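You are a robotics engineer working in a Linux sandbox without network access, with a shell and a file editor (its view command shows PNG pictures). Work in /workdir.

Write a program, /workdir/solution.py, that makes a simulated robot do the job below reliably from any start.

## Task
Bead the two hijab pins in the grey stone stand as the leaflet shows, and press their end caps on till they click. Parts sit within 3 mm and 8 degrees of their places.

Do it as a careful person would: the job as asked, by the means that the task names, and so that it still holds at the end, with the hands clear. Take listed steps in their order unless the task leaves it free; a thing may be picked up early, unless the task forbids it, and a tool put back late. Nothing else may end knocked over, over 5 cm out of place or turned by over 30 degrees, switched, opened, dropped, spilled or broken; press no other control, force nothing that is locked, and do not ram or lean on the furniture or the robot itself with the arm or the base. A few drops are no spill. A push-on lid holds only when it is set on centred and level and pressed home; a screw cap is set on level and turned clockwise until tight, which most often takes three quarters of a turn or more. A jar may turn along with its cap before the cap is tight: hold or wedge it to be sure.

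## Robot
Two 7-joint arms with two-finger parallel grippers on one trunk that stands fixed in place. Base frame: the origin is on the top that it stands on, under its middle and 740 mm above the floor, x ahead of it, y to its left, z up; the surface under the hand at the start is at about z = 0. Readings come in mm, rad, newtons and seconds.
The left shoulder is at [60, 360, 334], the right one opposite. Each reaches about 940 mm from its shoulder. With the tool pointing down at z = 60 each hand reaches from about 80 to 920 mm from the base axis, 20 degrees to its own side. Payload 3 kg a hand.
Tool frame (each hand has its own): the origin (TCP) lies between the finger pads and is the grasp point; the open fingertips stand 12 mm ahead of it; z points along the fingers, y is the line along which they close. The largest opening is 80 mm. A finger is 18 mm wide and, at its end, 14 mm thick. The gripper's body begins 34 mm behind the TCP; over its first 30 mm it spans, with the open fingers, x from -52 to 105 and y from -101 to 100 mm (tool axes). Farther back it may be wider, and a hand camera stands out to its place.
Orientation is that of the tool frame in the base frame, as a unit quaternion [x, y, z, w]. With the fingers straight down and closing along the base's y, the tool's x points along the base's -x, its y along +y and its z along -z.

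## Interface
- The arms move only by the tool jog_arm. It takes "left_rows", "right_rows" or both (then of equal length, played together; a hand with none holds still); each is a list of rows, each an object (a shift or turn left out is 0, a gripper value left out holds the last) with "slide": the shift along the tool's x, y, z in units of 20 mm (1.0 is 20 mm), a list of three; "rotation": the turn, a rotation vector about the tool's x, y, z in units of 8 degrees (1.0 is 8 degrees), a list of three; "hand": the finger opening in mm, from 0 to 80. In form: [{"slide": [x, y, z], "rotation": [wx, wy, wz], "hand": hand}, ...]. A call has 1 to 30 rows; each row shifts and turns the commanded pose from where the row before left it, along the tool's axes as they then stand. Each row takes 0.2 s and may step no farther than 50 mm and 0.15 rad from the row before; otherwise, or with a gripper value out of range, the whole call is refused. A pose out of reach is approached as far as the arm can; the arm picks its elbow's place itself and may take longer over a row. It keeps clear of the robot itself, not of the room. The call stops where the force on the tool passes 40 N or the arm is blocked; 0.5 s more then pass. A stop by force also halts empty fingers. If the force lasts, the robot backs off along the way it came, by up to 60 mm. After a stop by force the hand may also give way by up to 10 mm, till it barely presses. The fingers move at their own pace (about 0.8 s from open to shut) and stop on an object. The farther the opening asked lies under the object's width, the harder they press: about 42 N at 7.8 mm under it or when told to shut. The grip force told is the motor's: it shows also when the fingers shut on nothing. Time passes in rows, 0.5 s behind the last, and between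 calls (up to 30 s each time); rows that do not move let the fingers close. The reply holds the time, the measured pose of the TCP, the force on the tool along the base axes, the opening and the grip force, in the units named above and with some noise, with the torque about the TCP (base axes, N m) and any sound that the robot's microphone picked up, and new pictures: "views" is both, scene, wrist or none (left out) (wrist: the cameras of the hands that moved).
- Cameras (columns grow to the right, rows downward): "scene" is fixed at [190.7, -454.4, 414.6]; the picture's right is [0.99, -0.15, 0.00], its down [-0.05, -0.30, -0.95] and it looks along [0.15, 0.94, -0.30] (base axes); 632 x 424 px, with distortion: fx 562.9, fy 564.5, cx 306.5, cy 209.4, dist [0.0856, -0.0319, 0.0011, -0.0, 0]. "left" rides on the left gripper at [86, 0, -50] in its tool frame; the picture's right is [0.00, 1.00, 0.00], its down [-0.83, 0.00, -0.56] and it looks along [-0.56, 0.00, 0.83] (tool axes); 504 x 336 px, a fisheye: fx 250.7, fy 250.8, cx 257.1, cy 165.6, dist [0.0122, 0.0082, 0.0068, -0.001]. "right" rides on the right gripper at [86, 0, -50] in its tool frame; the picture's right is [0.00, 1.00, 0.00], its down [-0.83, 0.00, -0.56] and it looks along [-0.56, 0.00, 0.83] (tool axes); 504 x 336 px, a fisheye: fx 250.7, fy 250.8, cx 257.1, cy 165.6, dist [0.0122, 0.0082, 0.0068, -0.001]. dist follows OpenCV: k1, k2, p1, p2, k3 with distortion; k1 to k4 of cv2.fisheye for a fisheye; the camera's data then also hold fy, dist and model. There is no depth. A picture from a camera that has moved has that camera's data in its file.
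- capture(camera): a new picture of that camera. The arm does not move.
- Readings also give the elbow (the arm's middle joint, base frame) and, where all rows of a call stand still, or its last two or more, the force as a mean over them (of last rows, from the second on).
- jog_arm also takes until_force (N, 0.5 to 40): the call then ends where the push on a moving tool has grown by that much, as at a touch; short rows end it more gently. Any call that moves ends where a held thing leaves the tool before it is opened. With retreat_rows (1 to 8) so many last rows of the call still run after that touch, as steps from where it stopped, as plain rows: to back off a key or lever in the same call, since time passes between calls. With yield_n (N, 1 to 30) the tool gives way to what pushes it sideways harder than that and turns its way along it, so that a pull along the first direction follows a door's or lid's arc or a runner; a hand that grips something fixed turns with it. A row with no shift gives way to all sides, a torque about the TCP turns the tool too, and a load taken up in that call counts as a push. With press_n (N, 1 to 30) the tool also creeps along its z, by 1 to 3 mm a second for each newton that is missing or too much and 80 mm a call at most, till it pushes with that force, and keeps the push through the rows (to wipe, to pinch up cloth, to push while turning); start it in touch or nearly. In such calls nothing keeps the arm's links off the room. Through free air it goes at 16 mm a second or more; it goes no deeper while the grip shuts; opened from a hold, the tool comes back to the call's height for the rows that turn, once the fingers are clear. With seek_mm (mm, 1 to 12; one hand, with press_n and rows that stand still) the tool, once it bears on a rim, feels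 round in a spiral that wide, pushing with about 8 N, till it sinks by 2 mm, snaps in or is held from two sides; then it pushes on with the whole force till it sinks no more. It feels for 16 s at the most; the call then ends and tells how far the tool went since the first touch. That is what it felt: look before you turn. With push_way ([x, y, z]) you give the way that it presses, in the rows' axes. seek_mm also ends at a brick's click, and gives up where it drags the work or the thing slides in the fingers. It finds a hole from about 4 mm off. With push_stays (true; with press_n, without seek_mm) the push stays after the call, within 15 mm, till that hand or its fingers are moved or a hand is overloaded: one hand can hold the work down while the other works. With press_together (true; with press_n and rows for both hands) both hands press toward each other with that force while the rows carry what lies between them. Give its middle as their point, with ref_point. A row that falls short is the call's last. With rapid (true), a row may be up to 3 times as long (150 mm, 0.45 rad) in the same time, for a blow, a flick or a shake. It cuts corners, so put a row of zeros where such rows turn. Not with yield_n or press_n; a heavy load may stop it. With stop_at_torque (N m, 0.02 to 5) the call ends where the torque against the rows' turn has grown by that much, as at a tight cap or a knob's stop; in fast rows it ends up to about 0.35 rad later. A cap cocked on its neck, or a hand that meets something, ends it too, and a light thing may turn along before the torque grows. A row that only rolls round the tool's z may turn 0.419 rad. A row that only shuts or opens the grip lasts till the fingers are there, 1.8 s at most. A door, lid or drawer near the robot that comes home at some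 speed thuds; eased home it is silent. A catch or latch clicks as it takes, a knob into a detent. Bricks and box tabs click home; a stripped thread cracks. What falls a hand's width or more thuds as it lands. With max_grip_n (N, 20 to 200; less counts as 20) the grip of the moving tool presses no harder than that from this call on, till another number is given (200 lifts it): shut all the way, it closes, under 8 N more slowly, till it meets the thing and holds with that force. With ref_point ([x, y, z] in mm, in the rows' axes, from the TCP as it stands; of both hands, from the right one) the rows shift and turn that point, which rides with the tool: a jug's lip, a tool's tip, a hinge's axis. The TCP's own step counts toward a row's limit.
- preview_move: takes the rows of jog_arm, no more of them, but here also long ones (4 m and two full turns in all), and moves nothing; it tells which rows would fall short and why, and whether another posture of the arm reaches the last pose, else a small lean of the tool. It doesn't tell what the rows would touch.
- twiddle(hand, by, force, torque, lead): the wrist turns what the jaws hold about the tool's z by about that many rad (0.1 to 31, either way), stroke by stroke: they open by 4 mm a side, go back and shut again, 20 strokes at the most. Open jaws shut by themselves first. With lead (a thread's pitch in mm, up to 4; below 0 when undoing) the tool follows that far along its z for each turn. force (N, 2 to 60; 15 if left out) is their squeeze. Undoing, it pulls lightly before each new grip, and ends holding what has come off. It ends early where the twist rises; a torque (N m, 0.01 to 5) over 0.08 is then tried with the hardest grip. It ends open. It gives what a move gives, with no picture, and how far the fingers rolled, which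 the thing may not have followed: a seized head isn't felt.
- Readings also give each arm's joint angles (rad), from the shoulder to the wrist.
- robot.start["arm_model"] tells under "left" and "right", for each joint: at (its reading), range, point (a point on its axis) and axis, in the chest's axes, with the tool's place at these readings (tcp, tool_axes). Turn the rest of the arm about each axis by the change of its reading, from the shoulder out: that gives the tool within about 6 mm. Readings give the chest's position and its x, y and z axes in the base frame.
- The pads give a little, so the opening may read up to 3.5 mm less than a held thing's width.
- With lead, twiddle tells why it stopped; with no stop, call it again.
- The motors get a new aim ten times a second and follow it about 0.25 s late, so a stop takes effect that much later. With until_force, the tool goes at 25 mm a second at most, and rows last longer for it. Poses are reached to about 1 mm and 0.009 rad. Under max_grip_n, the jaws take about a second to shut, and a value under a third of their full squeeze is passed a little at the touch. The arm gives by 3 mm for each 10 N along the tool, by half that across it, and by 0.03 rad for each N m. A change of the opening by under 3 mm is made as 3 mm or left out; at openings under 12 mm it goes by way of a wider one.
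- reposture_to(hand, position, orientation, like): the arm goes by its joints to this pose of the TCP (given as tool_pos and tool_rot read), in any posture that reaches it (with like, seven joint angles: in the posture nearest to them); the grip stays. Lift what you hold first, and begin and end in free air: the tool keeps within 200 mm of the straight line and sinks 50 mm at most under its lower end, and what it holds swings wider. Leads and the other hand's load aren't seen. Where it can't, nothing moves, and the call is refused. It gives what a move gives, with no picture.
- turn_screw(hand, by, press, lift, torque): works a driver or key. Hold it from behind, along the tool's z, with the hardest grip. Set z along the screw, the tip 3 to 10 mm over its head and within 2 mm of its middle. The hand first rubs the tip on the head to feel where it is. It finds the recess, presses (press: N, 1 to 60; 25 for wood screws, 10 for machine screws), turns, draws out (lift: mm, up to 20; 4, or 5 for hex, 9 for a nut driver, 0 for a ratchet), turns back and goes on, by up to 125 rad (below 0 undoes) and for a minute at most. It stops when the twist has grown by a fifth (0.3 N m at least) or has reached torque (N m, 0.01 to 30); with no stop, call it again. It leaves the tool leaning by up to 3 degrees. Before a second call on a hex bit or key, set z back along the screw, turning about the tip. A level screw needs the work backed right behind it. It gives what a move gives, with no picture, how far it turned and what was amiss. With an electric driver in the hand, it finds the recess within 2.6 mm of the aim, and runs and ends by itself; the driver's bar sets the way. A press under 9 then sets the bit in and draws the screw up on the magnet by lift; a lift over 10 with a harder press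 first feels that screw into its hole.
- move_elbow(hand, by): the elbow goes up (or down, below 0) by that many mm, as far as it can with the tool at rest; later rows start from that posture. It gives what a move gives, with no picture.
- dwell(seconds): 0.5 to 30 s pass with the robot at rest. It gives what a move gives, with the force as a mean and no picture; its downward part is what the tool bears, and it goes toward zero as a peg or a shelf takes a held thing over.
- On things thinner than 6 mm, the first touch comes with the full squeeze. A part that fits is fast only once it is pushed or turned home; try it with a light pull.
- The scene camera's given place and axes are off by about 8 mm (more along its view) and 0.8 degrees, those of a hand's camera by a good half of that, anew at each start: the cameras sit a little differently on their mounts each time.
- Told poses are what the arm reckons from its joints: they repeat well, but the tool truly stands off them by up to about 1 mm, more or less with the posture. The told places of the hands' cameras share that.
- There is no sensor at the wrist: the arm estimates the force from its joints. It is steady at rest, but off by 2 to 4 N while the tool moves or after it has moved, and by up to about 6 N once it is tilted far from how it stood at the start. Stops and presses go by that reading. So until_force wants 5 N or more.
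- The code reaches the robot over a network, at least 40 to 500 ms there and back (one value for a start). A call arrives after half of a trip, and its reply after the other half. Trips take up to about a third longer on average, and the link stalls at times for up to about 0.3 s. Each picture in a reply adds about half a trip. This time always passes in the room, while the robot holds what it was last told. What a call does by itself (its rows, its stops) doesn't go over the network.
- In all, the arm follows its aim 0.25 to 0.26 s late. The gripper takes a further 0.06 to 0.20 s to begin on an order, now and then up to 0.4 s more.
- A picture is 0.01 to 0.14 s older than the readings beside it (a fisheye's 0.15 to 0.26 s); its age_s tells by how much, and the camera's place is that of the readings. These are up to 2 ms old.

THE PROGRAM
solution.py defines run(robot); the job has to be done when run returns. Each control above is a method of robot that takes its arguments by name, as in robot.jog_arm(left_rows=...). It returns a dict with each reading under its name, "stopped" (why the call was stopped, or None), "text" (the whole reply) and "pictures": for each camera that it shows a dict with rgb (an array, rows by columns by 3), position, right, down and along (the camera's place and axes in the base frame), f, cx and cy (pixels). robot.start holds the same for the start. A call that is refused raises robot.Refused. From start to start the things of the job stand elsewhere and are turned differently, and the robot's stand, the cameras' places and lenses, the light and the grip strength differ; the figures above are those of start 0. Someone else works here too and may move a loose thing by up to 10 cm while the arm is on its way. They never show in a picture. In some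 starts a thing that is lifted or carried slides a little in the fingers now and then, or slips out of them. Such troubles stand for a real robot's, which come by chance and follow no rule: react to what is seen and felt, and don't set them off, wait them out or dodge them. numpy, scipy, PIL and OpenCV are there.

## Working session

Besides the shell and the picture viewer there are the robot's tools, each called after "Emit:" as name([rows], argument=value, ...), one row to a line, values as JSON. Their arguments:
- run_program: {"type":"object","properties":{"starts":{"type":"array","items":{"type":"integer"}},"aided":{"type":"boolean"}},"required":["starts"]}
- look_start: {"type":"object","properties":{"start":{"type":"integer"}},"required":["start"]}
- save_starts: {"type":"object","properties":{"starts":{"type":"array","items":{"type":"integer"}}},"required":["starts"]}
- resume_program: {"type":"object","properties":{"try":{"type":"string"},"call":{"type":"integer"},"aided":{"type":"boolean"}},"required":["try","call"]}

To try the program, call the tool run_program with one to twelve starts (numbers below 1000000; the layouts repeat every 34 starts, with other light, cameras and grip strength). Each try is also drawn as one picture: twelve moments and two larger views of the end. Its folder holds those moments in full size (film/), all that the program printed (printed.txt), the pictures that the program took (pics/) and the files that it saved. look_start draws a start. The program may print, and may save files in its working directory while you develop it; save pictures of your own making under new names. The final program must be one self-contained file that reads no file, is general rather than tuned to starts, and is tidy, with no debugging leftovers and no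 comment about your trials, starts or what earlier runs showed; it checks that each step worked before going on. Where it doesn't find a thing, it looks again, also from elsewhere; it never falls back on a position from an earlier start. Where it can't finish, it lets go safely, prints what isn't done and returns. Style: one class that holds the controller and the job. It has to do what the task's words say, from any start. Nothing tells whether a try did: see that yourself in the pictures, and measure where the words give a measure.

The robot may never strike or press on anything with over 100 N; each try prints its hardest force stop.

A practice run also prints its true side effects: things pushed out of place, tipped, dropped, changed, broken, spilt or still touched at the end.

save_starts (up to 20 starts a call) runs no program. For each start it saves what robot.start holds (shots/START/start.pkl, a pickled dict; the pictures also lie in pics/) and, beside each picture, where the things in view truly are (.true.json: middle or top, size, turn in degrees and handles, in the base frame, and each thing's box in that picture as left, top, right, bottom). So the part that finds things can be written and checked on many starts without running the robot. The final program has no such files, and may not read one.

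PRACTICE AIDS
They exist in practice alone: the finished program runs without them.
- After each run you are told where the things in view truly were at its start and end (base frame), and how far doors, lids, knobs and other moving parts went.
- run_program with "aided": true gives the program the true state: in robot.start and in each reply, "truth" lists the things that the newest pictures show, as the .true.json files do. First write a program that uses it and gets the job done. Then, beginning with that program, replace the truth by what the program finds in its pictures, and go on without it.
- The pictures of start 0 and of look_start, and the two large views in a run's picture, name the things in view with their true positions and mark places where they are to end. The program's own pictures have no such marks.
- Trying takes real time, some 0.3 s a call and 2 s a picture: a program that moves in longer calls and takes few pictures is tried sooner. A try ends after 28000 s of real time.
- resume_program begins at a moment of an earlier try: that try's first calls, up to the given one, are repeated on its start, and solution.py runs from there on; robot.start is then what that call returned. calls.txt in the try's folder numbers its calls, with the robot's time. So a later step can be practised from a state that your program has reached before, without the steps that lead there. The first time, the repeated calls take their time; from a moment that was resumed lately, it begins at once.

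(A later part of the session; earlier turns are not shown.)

```bash
cd /workdir; cat src/c_plan.py src/d_move.py
```

```text
    # ------------------------------------------------------------------ kinematics

    @staticmethod
    def forward(hand, joints):
        """Tool position, tool rotation and link frames for one posture or many."""
        q = np.moveaxis(joints * SIGN[hand], -1, 0)
        swivel = turn("z", q[0])
        upper = swivel @ turn("y", q[1]) @ turn("z", q[2])
        lower = upper @ turn("y", q[3])
        roll = lower @ turn("z", q[4])
        bend = roll @ turn("y", q[5])
        elbow = SHOULDER[hand] + upper @ UPPER_ARM
        wrist = elbow + lower @ FOREARM
        shoulder = np.broadcast_to(SHOULDER[hand], elbow.shape)
        frames = [(shoulder, turn("z", 0 * q[0])), (shoulder, swivel), (shoulder, upper),
                  (elbow, lower), (wrist, roll), (wrist, bend)]
        return wrist + bend @ WRIST, bend @ turn("z", q[6]), frames

    @staticmethod
    def inverse(hand, pos, rot, count=90):
        """Elbow-up postures that reach a pose, swept over the last joint."""
        q7 = np.linspace(LOW[6], HIGH[6], count) * SIGN[hand][6]
        bend = rot @ turn("z", -q7)
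        reach = pos - bend @ WRIST - SHOULDER[hand]
        a, b = np.linalg.norm(UPPER_ARM), np.linalg.norm(FOREARM)
        found = []
        with np.errstate(invalid="ignore", divide="ignore"):
            q4 = (np.arccos(((reach ** 2).sum(1) - a * a - b * b) / (2 * a * b))
                  + np.arcsin(UPPER_ARM[0] / a) - np.arcsin(FOREARM[0] / b))
            span = turn("y", -q4) @ UPPER_ARM + FOREARM
            x, _, z = np.einsum("nij,ni->jn", bend, reach)
            for side in (1, -1):
                q6 = (np.arctan2(-x, z) + side * np.arccos(span[:, 2] / np.hypot(x, z)) + 1.5) % (2 * np.pi) - 1.5
                roll = bend @ turn("y", -q6)
                u, v, _ = np.einsum("nij,ni->jn", roll, reach)
                q5 = np.arctan2(-v / span[:, 0], u / span[:, 0])
                upper = roll @ turn("z", -q5) @ turn("y", -q4)
                for s in (1, -1):
                    found.append(np.stack([np.arctan2(s * upper[:, 1, 2], s * upper[:, 0, 2]),
                                           s * np.arccos(upper[:, 2, 2]),
                                           np.arctan2(s * upper[:, 2, 1], -s * upper[:, 2, 0]), q4, q5, q6, q7], -1))
            q = np.concatenate(found) * SIGN[hand]
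            return q[np.all((q > LOW + 0.03) & (q < HIGH - 0.03), 1) & (abs(q[:, 2]) < 2) & (abs(q[:, 1]) < 1.6)]

    def follow(self, hand, joints, shift, twist=0 * UP):
        """The postures through which the arm passes when it is jogged by a shift and a twist."""
        count = int(max(np.linalg.norm(shift) / 12, np.linalg.norm(twist) / 0.05)) + 1
        path = [joints]
        for _ in range(count):
            pos, rot, _ = self.forward(hand, path[-1] + 1e-4 * np.eye(8, 7, -1))
            jacobian = np.c_[(pos[1:] - pos[0]) / 1000, Rotation.from_matrix(rot[1:] @ rot[0].T).as_rotvec()].T / 1e-4
            path.append(path[-1] + np.linalg.pinv(jacobian) @ np.r_[shift / 1000, twist] / count)

    # ------------------------------------------------------------------ keeping clear

    @staticmethod
    def placed(spheres, pos, rot):
        centres = pos[..., None, :] + spheres[:, :3] @ np.swapaxes(rot, -1, -2)
        return np.concatenate([centres, np.broadcast_to(spheres[:, 3:], centres.shape[:-1] + (1,))], -1)

    @staticmethod
    def gripper(*gaps):
        finger = np.concatenate([FINGER + (0, gap / 2, 0, 0) for gap in gaps])
        return np.r_[PALM, finger, finger * (1, -1, 1, 1)]

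    def body(self, hand, joints, tool):
        """Spheres of an arm, link by link, with those of the tool last."""
        pos, rot, frames = self.forward(hand, joints)
        mirror = (1, SIGN[hand][0], 1, 1)
        links = [self.placed(link * mirror, *frame) for link, frame in zip(LINKS, frames)]
        return links + [self.placed(tool, pos, rot)]

    def obstacles(self, without=()):
        """Everything known to stand on the table, as solids."""
        out = list(self.room)
        if self.board is not None:
            half = np.array(self.board.size) * (0.5, 0.5, 1)
            out.append(solid(self.board.pos, half, turn("z", self.board.yaw), radius=1, weight=12))
        for box in (self.stand, self.block):
            if box is not None and not any(box is other for other in without):
                half = np.array(box.size) / 2
                out.append(solid(box.pos + half[2] * UP, half + 1, turn("z", box.yaw)))
        for part in self.parts:
            if part.pos is None or any(part is other for other in without):
                continue
            if part.kind == "pin":
                reach = (PIN_TIP[part.colour] - PIN_POINT) / 2
                middle = part.pos + part.axis * (reach + PIN_POINT)
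                rot = np.c_[self.fan(part.axis, 4)[:2].T, part.axis]
                out.append(solid(middle, (0, 0, reach + 6), rot, radius=8))
            else:
                out.append(solid(part.pos, (0, 0, 7), radius=9))
        return np.array(out)

    @staticmethod
    def clearance(spheres, solids):
        """Least weighted distance from each set of spheres to the solids."""
        least = np.full(spheres.shape[:-1], np.inf)
        for s in solids:
            d = abs((spheres[..., :3] - s[:3]) @ s[6:15].reshape(3, 3)) - s[3:6]
            beside = np.hypot(np.maximum(d[..., 0], 0), np.maximum(d[..., 1], 0)) - s[15]
            beside += np.minimum(np.maximum(d[..., 0], d[..., 1]), 0)
            distance = np.hypot(np.maximum(beside, 0), np.maximum(d[..., 2], 0))
            distance += np.minimum(np.maximum(beside, d[..., 2]), 0)
            least = np.minimum(least, (distance - spheres[..., 3]) * s[16])
        return least.min(-1)

    @staticmethod
    def apart(spheres, others):
        """Least distance from each set of spheres to some other spheres."""
        least = (cdist(spheres[..., :3].reshape(-1, 3), others[:, :3]) - others[:, 3]).min(1)
        return (least.reshape(spheres.shape[:-1]) - spheres[..., 3]).min(-1)

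    def arm_clearance(self, hand, joints, tool, solids, other_joints):
        """For each posture, the room left to the solids, the arm's own links and the other arm."""
        links = self.body(hand, joints, tool)
        other = np.concatenate(self.body(OTHER[hand], other_joints, PALM)[1:])
        front = np.concatenate([*links[4:-1], links[-1][:, tool[:, 3] > 0]], 1)
        own = [self.apart(a, b) - 16 for a, b in zip(front, np.concatenate(links[1:3], 1))]
        return np.min([self.clearance(np.concatenate(links[2:-1], 1), solids) - 6, self.clearance(links[-1], solids),
                       self.apart(np.concatenate([links[3], front], 1), KEEP_OUT), own,
                       self.apart(np.concatenate(links[2:], 1), other) - 14], 0)

    # ------------------------------------------------------------------ planning

    @staticmethod
    def strain(q):
        """How ill a posture suits fine work: near joint limits, twisted or stretched."""
        slack = np.minimum(q - LOW, HIGH - q) / (0.4, 0.4, 0.4, 0.15, 0.4, 0.4, 0.3)
        return ((np.maximum(1 - slack, 0) ** 2).sum(-1) + 0.15 * (abs(q[..., 2]) + abs(q[..., 4]))
                + 1.5 * np.maximum(1.1 - q[..., 3], 0))

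    def parked(self, hand):
        pos, heading, tilt = PARK[hand]
        q = self.inverse(hand, np.array(pos), stance(heading, tilt))
        return q[self.strain(q).argmin()]

    @staticmethod
    def within_limits(path):
        return np.all((path > LOW + 0.015) & (path < HIGH - 0.015))

    def hand_room(self, tool, tcps, rots, solids):
        """The room left round the hand at each of its poses."""
        spheres = self.placed(tool, tcps, rots)
        return np.minimum(self.clearance(spheres, solids), self.apart(spheres[..., tool[:, 3] > 0, :], KEEP_OUT))

    def approach(self, hand, point, tilt, hold, rise, gaps=(OPEN,), without=(), headings=range(0, 360, 10),
                 slant=False, leeway=0):
        """The best stance for bringing the tool's point hold onto a point, or None.

        The hand comes down from rise mm above or, with slant, along its fingers. It may use up leeway mm
        of the margins that are built into the obstacles.
        """
        solids, tool = self.obstacles(without), self.gripper(*gaps)
        other = self.parked(OTHER[hand])
        headings = np.array([heading for heading in headings if not any(
            hand == b.hand and abs(tilt - b.tilt) < 5 and abs((heading - b.heading + 180) % 360 - 180) < 25
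            and np.linalg.norm(point - b.point) < 15 for b in self.barred)], float)
        rots = stance(headings, tilt)
        tcps = point - rots @ hold
        room = self.hand_room(tool, tcps, rots, solids) + leeway
        options = []
        for k in np.nonzero(room > 0)[0]:
            q = self.inverse(hand, tcps[k], rots[k])
            cost = self.strain(q) + 0.04 * abs(q - self.joints(hand)).sum(1) + 2 * max(1 - room[k] / 20, 0) ** 2
            options += [(c, k, posture) for c, posture in zip(cost, q)]
        options.sort(key=lambda option: option[0])
        best = None
        for first in range(0, len(options), 60):
            batch = options[first:first + 60]
            free = self.arm_clearance(hand, np.array([option[2] for option in batch]), PALM, solids, other) + leeway
            for (cost, k, q), space in zip(batch, free):
                if space <= 0 or (best and cost + max(1 - space / 25, 0) ** 2 >= best.cost):
                    continue
                way = -rots[k][:, 2] if slant else UP
                path = self.follow(hand, q, rise * way)
                space = self.arm_clearance(hand, path, PALM, solids, other).min() + leeway
                cost += max(1 - space / 25, 0) ** 2 + self.strain(path).max() - self.strain(q)
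                smooth = abs(np.diff(path, axis=0)).max() < 0.15 and self.within_limits(path)
                lane = self.hand_room(tool, np.linspace(tcps[k], tcps[k] + rise * way, 5), rots[k], solids) + leeway
                if space > 0 and smooth and lane.min() > 0 and (best is None or cost < best.cost):
                    best = SimpleNamespace(hand=hand, heading=headings[k], tilt=tilt, rot=rots[k], hold=hold,
                                           point=point, tcp=tcps[k], way=way, rise=rise, below=q, above=path[-1],
                                           gaps=gaps, leeway=leeway, cost=cost)
            if best and best.cost < batch[-1][0]:
                break
        return best

    def snug_approach(self, *arguments, **options):
        """An approach with the usual margins or else, at a higher cost, a tight one."""
        plan = self.approach(*arguments, **options)
        if plan is None and (plan := self.approach(*arguments, headings=range(0, 360, 5), leeway=3, **options)):
            plan.cost += 3
        return plan

    @staticmethod
    def pinch(tilt, depth, by_the_edge=False):
        """Where between the pads a point lies that is depth above the fingers' lowest corner."""
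        sin, cos = abs(np.sin(np.radians(tilt))), np.cos(np.radians(tilt))
        x = min(abs(tilt) / 5.5, 6)
        if by_the_edge:
            x = min(x, max(9 - (depth - 1.6 * cos) / (sin + 1e-9), 0))
        return np.array([-x * np.sign(tilt), 0, 12 - (depth - (9 - x) * sin) / cos])

    def load(self, hand):
        """Spheres of the hand as it is now, with what it carries; a pin may have slid down or swung round."""
        tool, held = self.gripper(self.gap(hand)), self.held
        if held is None or held.hand != hand:
            return tool
        points = held.pos[None]
        if held.part.kind == "pin":
            points = np.r_[held.pos + np.outer(np.linspace(PIN_POINT - PIN_SLIDE, 50, 11), held.axis),
                           np.outer(np.linspace(20, 80, 6), UP)]
        return np.r_[tool, np.c_[points, np.full(len(points), 8)]]

    def route(self, hand, goal):
        """Postures that lead clear of everything to a goal, joined by straight lines in joint space."""
        tool, other = self.load(hand), self.joints(OTHER[hand])
        solids = self.obstacles([self.held.part] if self.held else [])
        solids[:, 16] = 1
        ends = np.array([self.joints(hand), goal])
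        given = self.arm_clearance(hand, ends, tool, solids, other) - 1.5

        def advance(a, b):
            """How far the arm gets on the way from a to b; near the ends it needs no more room than it has there."""
            q = np.linspace(a, b, int(abs(b - a).max() / 0.025) + 2)
            needed = np.minimum(margin, (given + margin * cdist(q, ends)).min(1))
            clear = self.arm_clearance(hand, q, tool, solids, other) >= needed
            return b if clear.all() else q[max(clear.argmin() - 3, 0)]

        rng = np.random.default_rng(len(self.barred))
        escapes = np.array([self.follow(hand, q, shift)[k] for q in ends
                            for shift in (*ESCAPES, -150 * self.forward(hand, q)[1][:, 2]) for k in (4, 8, -1)])
        anchors = np.r_[ends, [self.parked(hand)]]
        for margin, count in ((16, 60), (7, 400)):
            blends = rng.dirichlet((0.7, 0.7, 0.7), (count, 7))
            scattered = (blends * anchors.T).sum(2) + rng.normal(0, 0.35, (count, 7))
            path = self.connect(ends, np.clip(np.r_[escapes, scattered], LOW + 0.05, HIGH - 0.05), advance)
            if path:
                return path
        raise Setback(f"no clear way for the {hand} arm")

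    @staticmethod
    def connect(ends, targets, advance):
        """Grow branches from both ends toward targets until two meet; returns the chain without its detours."""
        trees = [[[end]] for end in ends]

        def grow(tree, target):
            branch = min(tree, key=lambda branch: np.linalg.norm(branch[-1] - target))
            reached = advance(branch[-1], target)
            if reached is target or abs(reached - branch[-1]).max() > 0.05:
                branch = branch + [reached]
                tree.append(branch)
            return branch

        for target, side in product([ends[0], *targets], (0, 1)):
            branch = grow(trees[side], target)
            meeting = grow(trees[1 - side], branch[-1])
            if meeting[-1] is branch[-1]:
                chain = (branch + meeting[-2::-1])[::-1 if side else 1]
                path = [chain.pop(0)]
                while chain:
                    last = next((k for k in range(len(chain) - 1, 0, -1) if advance(path[-1], chain[k]) is chain[k]), 0)
                    path.append(chain[last])
                    del chain[:last + 1]
                return path
        return None

    # ------------------------------------------------------------------ moving

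    def joints(self, hand):
        return np.array(self.state[f"{hand}_joint angles"])

    def pose(self, hand):
        return np.array(self.state[f"{hand}_tool_pos"]), Rotation.from_quat(self.state[f"{hand}_tool_rot"]).as_matrix()

    def gap(self, hand):
        return self.state[f"{hand}_finger_gap"]

    def force(self, hand):
        return np.array(self.state[f"{hand}_wrist_force"])

    def command(self, control, **arguments):
        """Call one of the robot's moves; listen for a click, and notice a part that has left the fingers."""
        try:
            self.state = getattr(self.robot, control)(**arguments)
        except self.robot.Refused as refusal:
            raise Refusal(f"a move was refused: {refusal}")
        self.clicked |= "snap" in self.state["text"] or "click" in self.state["text"]
        held = self.held
        if held and (self.gap(held.hand) < held.gap / 2 or "left the tool" in (self.state["stopped"] or "")):
            self.held = None
            self.lose(held.part, self.pose(held.hand)[0])
            raise Setback(f"the {held.part.name} slipped from the fingers")

    def travel(self, hand, goal):
        """Take an arm to a posture, with the other arm out of the way."""
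        other = OTHER[hand]
        rest = self.parked(other)
        if np.linalg.norm(self.forward(other, rest)[0] - self.pose(other)[0]) > 30:
            self.swing(other, rest)
        self.swing(hand, goal)

    def swing(self, hand, goal):
        """Follow a route by the joints."""
        path = self.route(hand, goal)
        for start, end in zip(path, path[1:]):
            stops = np.linspace(start, end, int(abs(end - start).max() / 1.1) + 2)
            for a, b in zip(stops, stops[1:]):
                pos, rot, _ = self.forward(hand, b)
                try:
                    self.command("reposture_to", hand=hand, position=pos.tolist(), like=b.tolist(),
                                 orientation=Rotation.from_matrix(rot).as_quat().tolist())
                except Refusal:
                    self.feel_along(hand, a, b)
                meant, reached = (np.concatenate(self.body(hand, q, PALM)[2:]) for q in (b, self.joints(hand)))
                if self.state["stopped"] or abs(reached - meant).max() > 35:
                    raise Setback(f"the {hand} arm did not get through")

    def feel_along(self, hand, start, end):
        """Jog along a stretch that the robot will not take by the joints, for as long as each step is clear."""
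        for q in np.linspace(start, end, int(abs(end - start).max() / 0.15) + 2)[1:]:
            (here, now), (pos, rot, _) = self.pose(hand), self.forward(hand, q)
            clear = self.can_shift(hand, pos - here, Rotation.from_matrix(rot @ now.T).as_rotvec())
            if not clear or abs(self.joints(hand) - q).max() > 0.45 or self.jog(hand, pos, rot, touch=15, slack=12):
                return

    def jog(self, hand, pos, rot, step=30.0, touch=None, slack=5):
        """Move in a straight line. With touch (N) it may end early, and tells whether it did."""
        for _ in range(2):
            here, now = self.pose(hand)
            twist = Rotation.from_matrix(now.T @ rot).as_rotvec()
            count = int(min(max(np.linalg.norm(pos - here) / step, np.linalg.norm(twist) / 0.1), 29)) + 1
            turned = Rotation.from_rotvec(np.outer(np.arange(count) / count, twist)).as_matrix()
            rows = [{"slide": ((pos - here) @ now @ part / count / 20).tolist(),
                     "rotation": (np.degrees(twist) / count / 8).tolist()} for part in turned]
            self.command("jog_arm", **{f"{hand}_rows": rows}, **({"until_force": touch} if touch else {}))
            if self.state["stopped"]:
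                if touch:
                    return True
                break
            if np.linalg.norm(self.pose(hand)[0] - pos) <= slack:
                return False
        raise Setback(f"the {hand} hand fell short of its aim")

    def settle(self, hand, pos, rot, within):
        """Creep onto a pose until the joints' friction leaves no more than a given error."""
        for _ in range(6):
            if np.linalg.norm(self.pose(hand)[0] - pos) <= within:
                break
            self.jog(hand, pos, rot)

    def can_shift(self, hand, shift, twist=0 * UP):
        """Whether a jog from the present pose keeps clear of everything and within the joints' limits."""
        path = self.follow(hand, self.joints(hand), shift, twist)
        room = self.arm_clearance(hand, path, self.load(hand), self.obstacles([self.held.part] if self.held else []),
                                  self.joints(OTHER[hand]))
        return self.within_limits(path[1:]) and room.min() > min(room[0] - 1, 3)

    def fingers(self, hand, gap, squeeze=FIRM):
        if gap == 0 or abs(self.gap(hand) - gap) > 2:
            self.command("jog_arm", **{f"{hand}_rows": [{"hand": float(gap)}]}, max_grip_n=squeeze)

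    def tighten(self, hand):
        self.command("jog_arm", **{f"{hand}_rows": [{}]}, max_grip_n=FIRM)

    def hover(self, plan):
        """Go to the top of a planned approach."""
        try:
            if self.held is None:
                self.fingers(plan.hand, OPEN)
            self.travel(plan.hand, plan.above)
        except Setback:
            self.barred.append(plan)
            raise

    def two_looks(self, plan):
        """Pictures from a little to either side, drawn back so that the fingers do not hide what is below."""
        hand = plan.hand
        pos, rot = self.pose(hand)
        back = -np.interp(plan.tilt, (-25, 45, 65), (0, 24, 62)) * plan.way[2] ** 4 * unit(flat(rot[:, 0]))
        views = []
        for side in (rot[:, 1], -rot[:, 1]):
            for shift in (back + 22 * side, back + 10 * side, back + 16 * side + 20 * UP, back, 10 * side, 0 * UP):
                if self.can_shift(hand, pos + shift - self.pose(hand)[0]):
                    self.jog(hand, pos + shift, rot, slack=50)
                    break
            views.append(self.look(hand))
        return views

    def hands_by_nearness(self, point):
        return sorted(HANDS, key=lambda hand: np.linalg.norm(self.pose(hand)[0] - point))

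    def look_at(self, point, distance, hands, count):
        """Pictures of a point from a few different sides."""
        hold = CAMERA_POS + distance * CAMERA_AXIS
        for hand in hands:
            views, headings = [], np.arange(0, 360, 15)
            for tilt in (30, 15, 40, 25, 5):
                plan = self.approach(hand, point, tilt, hold, 5, headings=headings)
                if plan and len(views) < count:
                    self.hover(plan)
                    views.append(self.look(hand))
                    headings = headings[abs((headings - plan.heading + 180) % 360 - 180) > 35]
            if views:
                return views
        return []
```

```bash
cd /workdir; ls runs | tail -8; cat dev/hook.py; cat dev/lib.py; for r in runs/043*220*; do grep -v '^    \.' $r/log.txt | cut -c1-200 | head -120; done
```

```text
042_start214
042_start215
042_start216
042_start217
043_start218
043_start219
043_start220
043_start221


# ======== development only ========
import pickle as _pk, time as _tm, traceback as _tb
np.set_printoptions(precision=2, suppress=True, linewidth=220)
_LOG = open('log.txt', 'w'); _EV = []; _REP = []
def _f(a):
    if isinstance(a, SimpleNamespace):
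        if hasattr(a, 'heading'): return f'<{a.hand[0]} t{a.tilt} h{a.heading:.0f} c{a.cost:.1f} p{a.point.round()} y{a.hold[1]:.0f}>'
        if hasattr(a, 'kind'): return f'<{a.colour} {a.kind} {None if a.pos is None else a.pos.round(1)} {a.axis.round(2) if a.axis[2]<.999 else ""}>'
        if hasattr(a, 'yaw'): return f'<box {a.pos.round(1)} {np.degrees(a.yaw):.1f} s{a.score:.2f}>'
        return '<v>'
    if isinstance(a, (list, tuple)): return '(' + ' '.join(_f(x) for x in a[:4]) + ')'
    if isinstance(a, (float, np.floating)): return f'{a:.2f}'
    return str(a)
class _Robot:
    def __init__(s, r): s.r = r; s.start = s.last = r.start; s.Refused = r.Refused; s.n = 0; s.truth = r.start.get('truth'); s.t = 0
    def __getattr__(s, name):
        def call(**k):
            if name in ('reposture_to', 'jog_arm'): _REP.append([s.n, name, k, {h: s.last[h + '_joint angles'] for h in HANDS}, None, ''])
            try: rep = getattr(s.r, name)(**k)
            except s.Refused as e: print('   REFUSED', name, e, file=_LOG); raise
            if name in ('reposture_to', 'jog_arm'): _REP[-1][4:] = {h: rep[h + '_joint angles'] for h in HANDS}, rep['text'][-400:]
            if 'left_joint angles' in rep: s.last = rep
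            s.n += 1; s.t = rep.get('time_s', s.t)
            if rep.get('truth') and name == 'capture': s.truth = rep['truth']
            extra = [l[:110] for l in rep['text'].split('\n') if not l.startswith(('left_', 'right_', 'chest', 'time_s')) and 'allow a turn' not in l and 'so far' not in l and name != 'capture']
            h = k.get('hand') or ('left' if 'left_rows' in k else 'right')
            if name in ('jog_arm', 'reposture_to'): print(f'    .{s.n}', name[:3], h[0], np.array(rep[h + '_tool_pos']), 'F', rep[h + '_wrist_force'], 'g', rep[h + '_finger_gap'], k.get('until_force', ''), *extra, file=_LOG)
            elif extra: print(f'    .{s.n}', name, *extra, file=_LOG)
            if name == 'capture': s.pic = rep['pictures'][k['camera']]
            return rep
        return call
def _near(s, p, names):
    T = [t for t in s.robot.truth or [] if t['name'] in names]
    if not T or p is None: return ''
    t = min(T, key=lambda t: np.linalg.norm(np.array(t['centre'][:2]) - p[:2]) + .3 * abs(t['centre'][2] - p[2])); return f" TRUE {t['centre']} tilt {t['tilt']}"
def _wrap(name, before=False, keep=False):
    fn = getattr(PinBeader, name)
    def w(s, *a, **k):
        if before: print(f'[{s.robot.n} {s.robot.t:.0f}s] >', name, *map(_f, a), file=_LOG, flush=True)
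        pre = _pk.dumps(([_light(x) for x in a], s.mount, s.gain, s.held and {**vars(s.held), 'part': _light(s.held.part)}, {q: v for q, v in s.state.items() if q not in ('pictures', 'text', 'truth')}, s.board)) if keep else None
        r = fn(s, *a, **k); x = ''
        if name == 'inspect': x = _near(s, a[0].pos, ('bead', 'end cap'))
        if name == 'inspect_pin': x = f'guess {a[1].collar} {a[1].clarity:.2f}' + _near(s, a[1].collar, ('hijab pin',))
        if name == 'measure_seat': x = _near(s, r, ('hijab pin',))
        if name == 'in_hand':
            p, R = s.pose(s.held.hand); x = f' was {s.held.pos} {s.held.axis} world {p + R @ r}' + _near(s, p + R @ r, ('bead', 'end cap'))
        if name == 'calibrate': x = ' '.join(f'{m[:3]}{np.degrees(m[3:])}' for m in s.mount.values())
        if name in ('survey', 'identify'): x = ' '.join(_f(p) for p in s.parts) + _f([s.stand, s.block, s.board])
        if not before or x: print(f'[{s.robot.n}]  ', name, *[_f(q) for q in a[:1]], '->', _f(r), x, file=_LOG, flush=True)
        if keep: _EV.append((name, s.robot.n, pre, r, s.robot.truth))
        return r
    setattr(PinBeader, name, w)
def _light(x):
    if isinstance(x, list): return [_light(y) for y in x]
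    if isinstance(x, SimpleNamespace) and hasattr(x, 'rgb'): return x.idx
    if isinstance(x, SimpleNamespace) and hasattr(x, 'views'): return SimpleNamespace(**{**vars(x), 'views': _light(x.views)})
    if isinstance(x, SimpleNamespace) and hasattr(x, 'heading'): return None
    return x
_PICS = []; _look = PinBeader.look
def _lk(s, h):
    v = _look(s, h); v.idx = len(_PICS); _PICS.append((h, s.robot.pic, s.robot.truth, s.robot.n)); return v
PinBeader.look = _lk
for _n in ('survey', 'seat_pin', 'fit_part', 'relay', 'hunt', 'tune', 'pick', 'grasp', 'hover', 'set_down', 'lower_onto', 'put_aside', 'press_cap', 'slide', 'hunt_on', 'hunt_pin', 'lift_pin', 'lay_pin', 'plant_pin'): _wrap(_n, True)
for _n in ('inspect', 'in_hand', 'measure_seat', 'shows'): _wrap(_n, keep=True)
_hs = PinBeader.has_stayed
def _hs2(s, box, a, b): print('   stayed', [round(s.fit_box(box, [v], 4)[2], 2) for v in (a, b)], file=_LOG); return _hs(s, box, a, b)
PinBeader.has_stayed = _hs2
_wrap('calibrate'); _wrap('inspect_pin')
_print = print
def print(*a, **k):
    _print(*a, **k)
    if 'file' not in k: _print('!!', *a, file=_LOG, flush=True)
import io as _io, os as _os
_SNAP = {}
class _P(_pk.Pickler):
    def persistent_id(s, o): return o.idx if isinstance(o, SimpleNamespace) and hasattr(o, 'rgb') else None
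_attempt = PinBeader.attempt
def _att(s, step, *a, **k):
    if _RESUME and (step.__name__ in ('survey', 'bring_out') or a and getattr(a[0], 'done', False)): return True
    def guarded(*a):
        try: step(*a)
        except Setback: raise
        except Exception: print('BUG', _tb.format_exc()[-600:]); raise
    f = _io.BytesIO(); _P(f).dump({k: v for k, v in vars(s).items() if k not in ('robot', 'state')}); _SNAP[s.robot.n] = f.getvalue()
    return _attempt(s, guarded, *a, **k)
PinBeader.attempt = _att
def run(robot):
    t = _tm.process_time(); b = PinBeader(_Robot(robot))
    if _RESUME:
        pics, _, _, gain, snap = _pk.load(open(f'/workdir/runs/{_RESUME[0]}/log.pkl', 'rb')); b.gain = gain; cache = {}
        _PICS.extend(pics); b.robot.n = _RESUME[1]
        class U(_pk.Unpickler):
            def persistent_load(s, i):
                if i not in cache: cache[i] = b.view(*pics[i][:2]); cache[i].idx = i
                return cache[i]
        vars(b).update(U(_io.BytesIO(snap[_RESUME[1]])).load())
    try: b.run()
    except Exception: print(_tb.format_exc()[-400:])
    print('cpu %.0f' % (_tm.process_time() - t)); _LOG.flush()
    _pk.dump((_PICS, _EV, b.mount, b.gain, _SNAP, _REP), open('log.pkl', 'wb'))
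_RESUME = _SKIP = None
import sys,pickle,glob,io; sys.path.insert(0,'/workdir/out')
import final; from final import *
np.set_printoptions(precision=2,suppress=True,linewidth=220)
class Run:
    def __init__(s,name):
        s.name=name; s.pics,s.ev,s.mount,s.gain,*r=pickle.load(open(f'/workdir/runs/{name}/log.pkl','rb')); s.snap=r[0] if r else {}; s.rep=r[1] if len(r)>1 else []
        s.b=PinBeader(SimpleNamespace(start={})); s.b.gain=s.gain; s.b.mount=s.mount
    def view(s,i):
        v=s.b.view(*s.pics[i][:2]); v.idx=i; v.raw=s.pics[i][1]['rgb']; v.truth=s.pics[i][2]; return v
    def events(s,name):
        for n,call,pre,res,truth in s.ev:
            if n!=name: continue
            a,mount,gain,held,state,board=pickle.loads(pre); b=s.b; b.mount,b.gain,b.state,b.board=mount,gain,state,board
            b.held=held and SimpleNamespace(**held)
            a=[[s.view(i) for i in x] if isinstance(x,list) else x for x in a]
            for x in a:
                if hasattr(x,'views'): x.views=[s.view(i) for i in x.views]
            yield call,a,res,truth
def crop(b,v,p,half=32,zoom=4,marks=(),gamma=.6,text=''):
    c=b.project(v,np.array(p,float)); M=np.array([[zoom,0,zoom*(half-c[0])],[0,zoom,zoom*(half-c[1])]])
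    im=cv2.warpAffine(v.raw[...,::-1].copy(),M,(2*half*zoom,)*2,flags=cv2.INTER_CUBIC); im=(255*(im/255.)**gamma).astype(np.uint8)
    for q,col in marks:
        for u in np.atleast_2d(b.project(v,np.array(q,float))): cv2.circle(im,tuple(np.round(M@np.r_[u,1]).astype(int).tolist()),1,col,-1)
    cv2.putText(im,text,(2,12),0,.4,(0,255,255)); return im
def sheet(ims,n,path='/workdir/out/v.png'):
    ims=list(ims); ims+=[0*ims[0]]*(-len(ims)%n); cv2.imwrite(path,np.vstack([np.hstack(ims[i:i+n]) for i in range(0,len(ims),n)]))
def nearest(truth,p,names):
    return min((t for t in truth if t['name'] in names),key=lambda t:np.linalg.norm(np.array(t['centre'])-p))
def restore(r,call=None):
    call=max(k for k in r.snap if call is None or k<=call); cache={}
    class U(pickle.Unpickler):
        def persistent_load(s,i):
            if i not in cache: cache[i]=r.view(i)
            return cache[i]
    vars(r.b).update(U(io.BytesIO(r.snap[call])).load()); b=r.b
    b.state={}
    for h in HANDS: put(b,h,b.parked(h)); b.state[h+'_finger_gap']=24
    return b
def put(b,h,q):
    p,R,_=b.forward(h,q); b.state.update({h+'_joint angles':q,h+'_tool_pos':p,h+'_tool_rot':Rotation.from_matrix(R).as_quat()})
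[0 0s] > survey
[0 0s] > hover <l t30 h185 c0.0 p[290 400 240] y0>
[5 6s] > hover <l t30 h195 c0.1 p[440 410 230] y0>
[8 9s] > hover <l t30 h185 c0.1 p[550 370 240] y0>
[11 11s] > hover <l t30 h170 c0.0 p[540 170 240] y0>
[14 14s] > hover <l t30 h155 c0.1 p[390 190 230] y0>
[17 17s] > hover <l t30 h130 c0.1 p[230 170 230] y0>
[20 19s] > hover <r t30 h215 c0.1 p[300  40 230] y0>
[25 26s] > hover <r t30 h245 c0.1 p[470  30 230] y0>
[28 29s] > hover <r t30 h180 c0.2 p[450 220 230] y0>
[32 33s] > hover <r t30 h245 c0.1 p[260 230 230] y0>
[35]   calibrate -> None [ 1.41 -2.25  4.26][-0.15 -0.2   0.09] [ 1.53 -2.33 -8.45][ 0.26  0.12 -0.38]
[35]   calibrate -> None [ 1.59 -2.93  4.05][-0.07 -0.25  0.08] [ 2.21 -0.6  -8.8 ][ 0.07  0.2  -0.23]
[35]   calibrate -> None [ 1.19 -3.35  5.26][-0.13 -0.31  0.1 ] [ 1.65 -0.51 -7.76][-0.05  0.08 -0.14]
[35]   calibrate -> None [ 0.82 -2.5   6.03][-0.27 -0.38  0.12] [ 1.53 -0.31 -7.24][-0.08  0.06 -0.13]
[35]   calibrate -> None [ 1.68 -2.48  8.78][-0.16 -0.19  0.09] [ 2.41 -0.29 -4.53][-0.03  0.22 -0.15]
[35]   survey -> None <gold pin [216.4 153.6  50. ] > <silver pin [263.5 162.6  50. ] > <green bead [358.2 127.5   5. ] > <blue bead [495.4  68.7   5. ] > <white bead [565.  333.2   5. ] > <pink bead 
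[35 36s] > seat_pin <gold pin [216.4 153.6  50. ] >
[35 36s] > tune right
[35 36s] > hover <r t30 h195 c0.1 p[268. 277.  52.] y0>
[38 64s] > hover <r t15 h240 c0.1 p[268. 277.  52.] y0>
[41 67s] > hover <r t30 h240 c0.0 p[240. 158.  50.] y0>
[44 70s] > hover <r t15 h285 c0.1 p[240. 158.  50.] y0>
[47]   calibrate -> None [ 1.79 -2.6   8.83][-0.16 -0.18  0.1 ] [ 2.9  -1.06 -4.45][ 0.09  0.27 -0.13]
[47 73s] > hover <r t25 h10 c1.0 p[216. 154.  88.] y0>
[56]   measure_seat block -> [216.7  153.44  50.  ]  TRUE [216.0, 154.0, 55.0] tilt 0
[56 80s] > grasp <gold pin [216.7 153.4  50. ] > <r t25 h10 c1.0 p[216. 154.  88.] y0> [216.7  153.44  88.  ]
   stayed [0.94, 0.96]
[63 88s] > plant_pin <gold pin [216.7 153.4  50. ] > stand
[63 88s] > hover <r t25 h250 c0.2 p[289. 258.  90.] y0>
[72]   measure_seat stand -> [290.32 257.75  52.  ]  TRUE [316.0, 266.0, 148.0] tilt 1
[72 97s] > lower_onto <r t25 h250 c0.2 p[289. 258.  90.] y0> [-36.07  -0.04  77.63] [290.32 257.75  52.  ] 2.60 12
[81]   shows <gold pin [290.3 257.7  52. ] > -> True 
[81 110s] > seat_pin <silver pin [263.5 162.6  50. ] >
[81 110s] > tune right
[81 110s] > hover <r t0 h240 c1.8 p[264. 163.  78.] y0>
[90]   measure_seat block -> [264.27 162.63  50.  ]  TRUE [263.0, 163.0, 50.0] tilt 0
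[90 120s] > grasp <silver pin [264.3 162.6  50. ] > <r t0 h240 c1.8 p[264. 163.  78.] y0> [264.27 162.63  78.  ]
   stayed [0.94, 0.98]
[97 128s] > plant_pin <silver pin [264.3 162.6  50. ] > stand
[97 128s] > hover <r t0 h350 c0.6 p[247. 295.  80.] y-0>
[106]   measure_seat stand -> [247.19 294.56  52.  ]  TRUE [241.0, 317.0, 143.0] tilt 0
[106 137s] > lower_onto <r t0 h350 c0.6 p[247. 295.  80.] y-0> [ 0.76  0.18 75.3 ] [247.19 294.56  52.  ] 2.60 12
[117]   shows <silver pin [247.2 294.6  52. ] > -> True 
[117 152s] > fit_part <green bead [358.2 127.5   5. ] >
[117 152s] > pick <green bead [358.2 127.5   5. ] > <r t25 h200 c0.8 p[358. 128.   5.] y0>
[117 152s] > tune right
[117 152s] > hover <r t25 h200 c0.8 p[358. 128.   5.] y0>
[126]   inspect <green bead [359.7 127.9   5. ] > -> 0.77  TRUE [359.0, 128.0, 5.0] tilt 0
[126 163s] > grasp <green bead [359.7 127.9   5. ] > <r t25 h200 c0.8 p[358. 128.   5.] y0> [359.73 127.89   5.  ]
[131 170s] > hover <r t25 h200 c0.1 p[290. 258.  87.] y0>
[140]   measure_seat stand -> [290.29 257.6   52.  ]  TRUE [290.0, 258.0, 57.0] tilt 0
[140]   in_hand (<v> <v>) -> [-4.65 -0.45  9.75]  was [-4.83  0.    9.67] [ 0.42  0.   -0.91] world [313.57 242.09 144.8 ] TRUE [313.0, 242.0, 145.0] tilt 0
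[140 177s] > lower_onto <r t25 h200 c0.1 p[290. 258.  87.] y0> [-6.76 -0.45 14.28] [290.29 257.6  109.  ] 1.40 7
[153]   shows <green bead [290.3 257.6  66. ] > -> True 
[153 191s] > fit_part <blue bead [495.4  68.7   5. ] >
[153 191s] > pick <blue bead [495.4  68.7   5. ] > <r t25 h280 c2.2 p[495.  69.   5.] y0>
[153 191s] > tune right
[153 191s] > hover <r t25 h280 c2.2 p[495.  69.   5.] y0>
[162]   inspect <blue bead [496.5  69.8   5. ] > -> 0.89  TRUE [496.0, 70.0, 5.0] tilt 0
[162 200s] > grasp <blue bead [496.5  69.8   5. ] > <r t25 h280 c2.2 p[495.  69.   5.] y0> [496.53  69.8    5.  ]
[167 206s] > hover <r t25 h230 c1.7 p[247. 295.  77.] y0>
[176]   measure_seat stand -> [247.77 294.45  52.  ]  TRUE [247.0, 295.0, 52.0] tilt 0
[176]   in_hand (<v> <v>) -> [-4.64 -0.67  9.64]  was [-4.51  0.    9.7 ] [ 0.42 -0.   -0.91] world [275.5  292.72 134.9 ] TRUE [275.0, 293.0, 135.0] tilt 0
[176 214s] > lower_onto <r t25 h230 c1.7 p[247. 295.  77.] y0> [-6.74 -0.65 14.18] [247.77 294.45  99.  ] 1.40 7
[186]   shows <blue bead [247.8 294.5  66. ] > -> True 
[186 226s] > fit_part <white bead [565.  333.2   5. ] >
[186 226s] > pick <white bead [565.  333.2   5. ] > <r t35 h20 c1.2 p[565. 333.   5.] y0>
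[186 226s] > tune right
[186 226s] > hover <r t35 h20 c1.2 p[565. 333.   5.] y0>
[196]   inspect <white bead [565.8 334.3   5. ] > -> 0.85  TRUE [566.0, 335.0, 5.0] tilt 0
[196 237s] > grasp <white bead [565.8 334.3   5. ] > <r t35 h20 c1.2 p[565. 333.   5.] y0> [565.81 334.29   5.  ]
[203 245s] > hover <r t35 h200 c0.3 p[290. 258.  87.] y0>
TEST DROP white bead 0 [290. 258. 157.]
!! Setback: the white bead slipped from the fingers.
[209 255s] > fit_part <white bead None >
[209 255s] > hunt <white bead None >
[209 255s] > hover <r t30 h195 c0.1 p[291. 258.   0.] y0>
[213 258s] > hover <r t15 h240 c0.1 p[291. 258.   0.] y0>
[216 261s] > hover <r t40 h150 c0.2 p[291. 258.   0.] y0>
[219 264s] > survey
[219 264s] > hover <l t30 h190 c0.1 p[245 425 240] y0>
[223 271s] > hover <l t30 h190 c0.1 p[395 435 230] y0>
[226 274s] > hover <l t30 h140 c0.1 p[505 395 240] y0>
[229 277s] > hover <l t30 h155 c0.1 p[495 195 240] y0>
[232 280s] > hover <l t30 h130 c0.1 p[345 215 230] y0>
[235 284s] > hover <l t30 h125 c0.1 p[185 195 230] y0>
[238 287s] > hover <r t30 h210 c0.1 p[255  65 230] y0>
[242 292s] > hover <r t30 h220 c0.1 p[425  55 230] y0>
[245 295s] > hover <r t30 h175 c0.2 p[405 245 230] y0>
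[248 298s] > hover <r t30 h210 c0.1 p[215 255 230] y0>
[251]   calibrate -> None [ 1.82 -2.8   8.78][-0.14 -0.17  0.08] [ 2.88 -1.02 -4.43][ 0.07  0.26 -0.13]
[251]   survey -> None <gold pin [290.3 257.6  52. ] > <silver pin [247.8 294.5  52. ] > <green bead [290.3 257.6  66. ] > <blue bead [247.8 294.5  66. ] > <white bead [494. 204.  10.] > <pink bead [5
[251 301s] > pick <white bead [494. 204.  10.] > <r t25 h290 c2.0 p[494. 204.  10.] y0>
[251 301s] > tune right
[251 301s] > hover <r t25 h290 c2.0 p[494. 204.  10.] y0>
[259]   inspect <white bead [494.5 204.9  10. ] > -> 0.76  TRUE [494.0, 205.0, 10.0] tilt 0
[259 324s] > grasp <white bead [494.5 204.9  10. ] > <r t25 h290 c2.0 p[494. 204.  10.] y0> [494.54 204.86  10.  ]
[264 331s] > hover <r t25 h200 c0.2 p[290. 258.  87.] y0>
[274]   measure_seat stand -> [290.2  257.38  52.  ]  TRUE [290.0, 258.0, 57.0] tilt 0
[274]   in_hand (<v> <v>) -> [-4.42 -0.93  9.53]  was [-4.11 -0.    9.67] [ 0.42  0.   -0.91] world [314.23 241.42 145.2 ] TRUE [314.0, 242.0, 145.0] tilt 0
[274 341s] > lower_onto <r t25 h200 c0.2 p[290. 258.  87.] y0> [-6.54 -0.94 14.06] [290.2  257.38 109.  ] 1.40 7
[286]   shows <white bead [290.2 257.4  76. ] > -> True 
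[286 354s] > fit_part <pink bead [543.6 210.3  10. ] >
[286 354s] > pick <pink bead [543.6 210.3  10. ] > <r t25 h330 c2.2 p[544. 210.  10.] y0>
[286 354s] > tune right
[286 354s] > hover <r t25 h330 c2.2 p[544. 210.  10.] y0>
[294]   inspect <pink bead [544.5 211.8  10. ] > -> 0.86  TRUE [544.0, 212.0, 10.0] tilt 0
[294 363s] > grasp <pink bead [544.5 211.8  10. ] > <r t25 h330 c2.2 p[544. 210.  10.] y0> [544.48 211.75  10.  ]
[299 369s] > hover <r t25 h230 c1.7 p[248. 294.  77.] y0>
[309]   measure_seat stand -> [247.53 294.32  52.  ]  TRUE [247.0, 295.0, 52.0] tilt 0
[309]   in_hand (<v> <v>) -> [-4.66 -0.69  9.41]  was [-4.51  0.    9.48] [ 0.42 -0.01 -0.91] world [276.21 292.84 134.7 ] TRUE [276.0, 294.0, 135.0] tilt 0
[309 380s] > lower_onto <r t25 h230 c1.7 p[248. 294.  77.] y0> [-6.76 -0.66 13.95] [247.53 294.32  99.  ] 1.40 7
[322]   shows <pink bead [247.5 294.3  76. ] > -> True 
[322 393s] > fit_part <red bead [298.6 456.9   5. ] >
[322 393s] > pick <red bead [298.6 456.9   5. ] > <l t25 h200 c1.1 p[299. 457.   5.] y0>
[322 393s] > tune left
[322 393s] > hover <l t30 h210 c0.2 p[268. 277.  52.] y0>
[327 401s] > hover <l t15 h165 c0.9 p[268. 277.  52.] y0>
[331 406s] > hover <l t30 h135 c0.2 p[240. 158.  50.] y0>
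```

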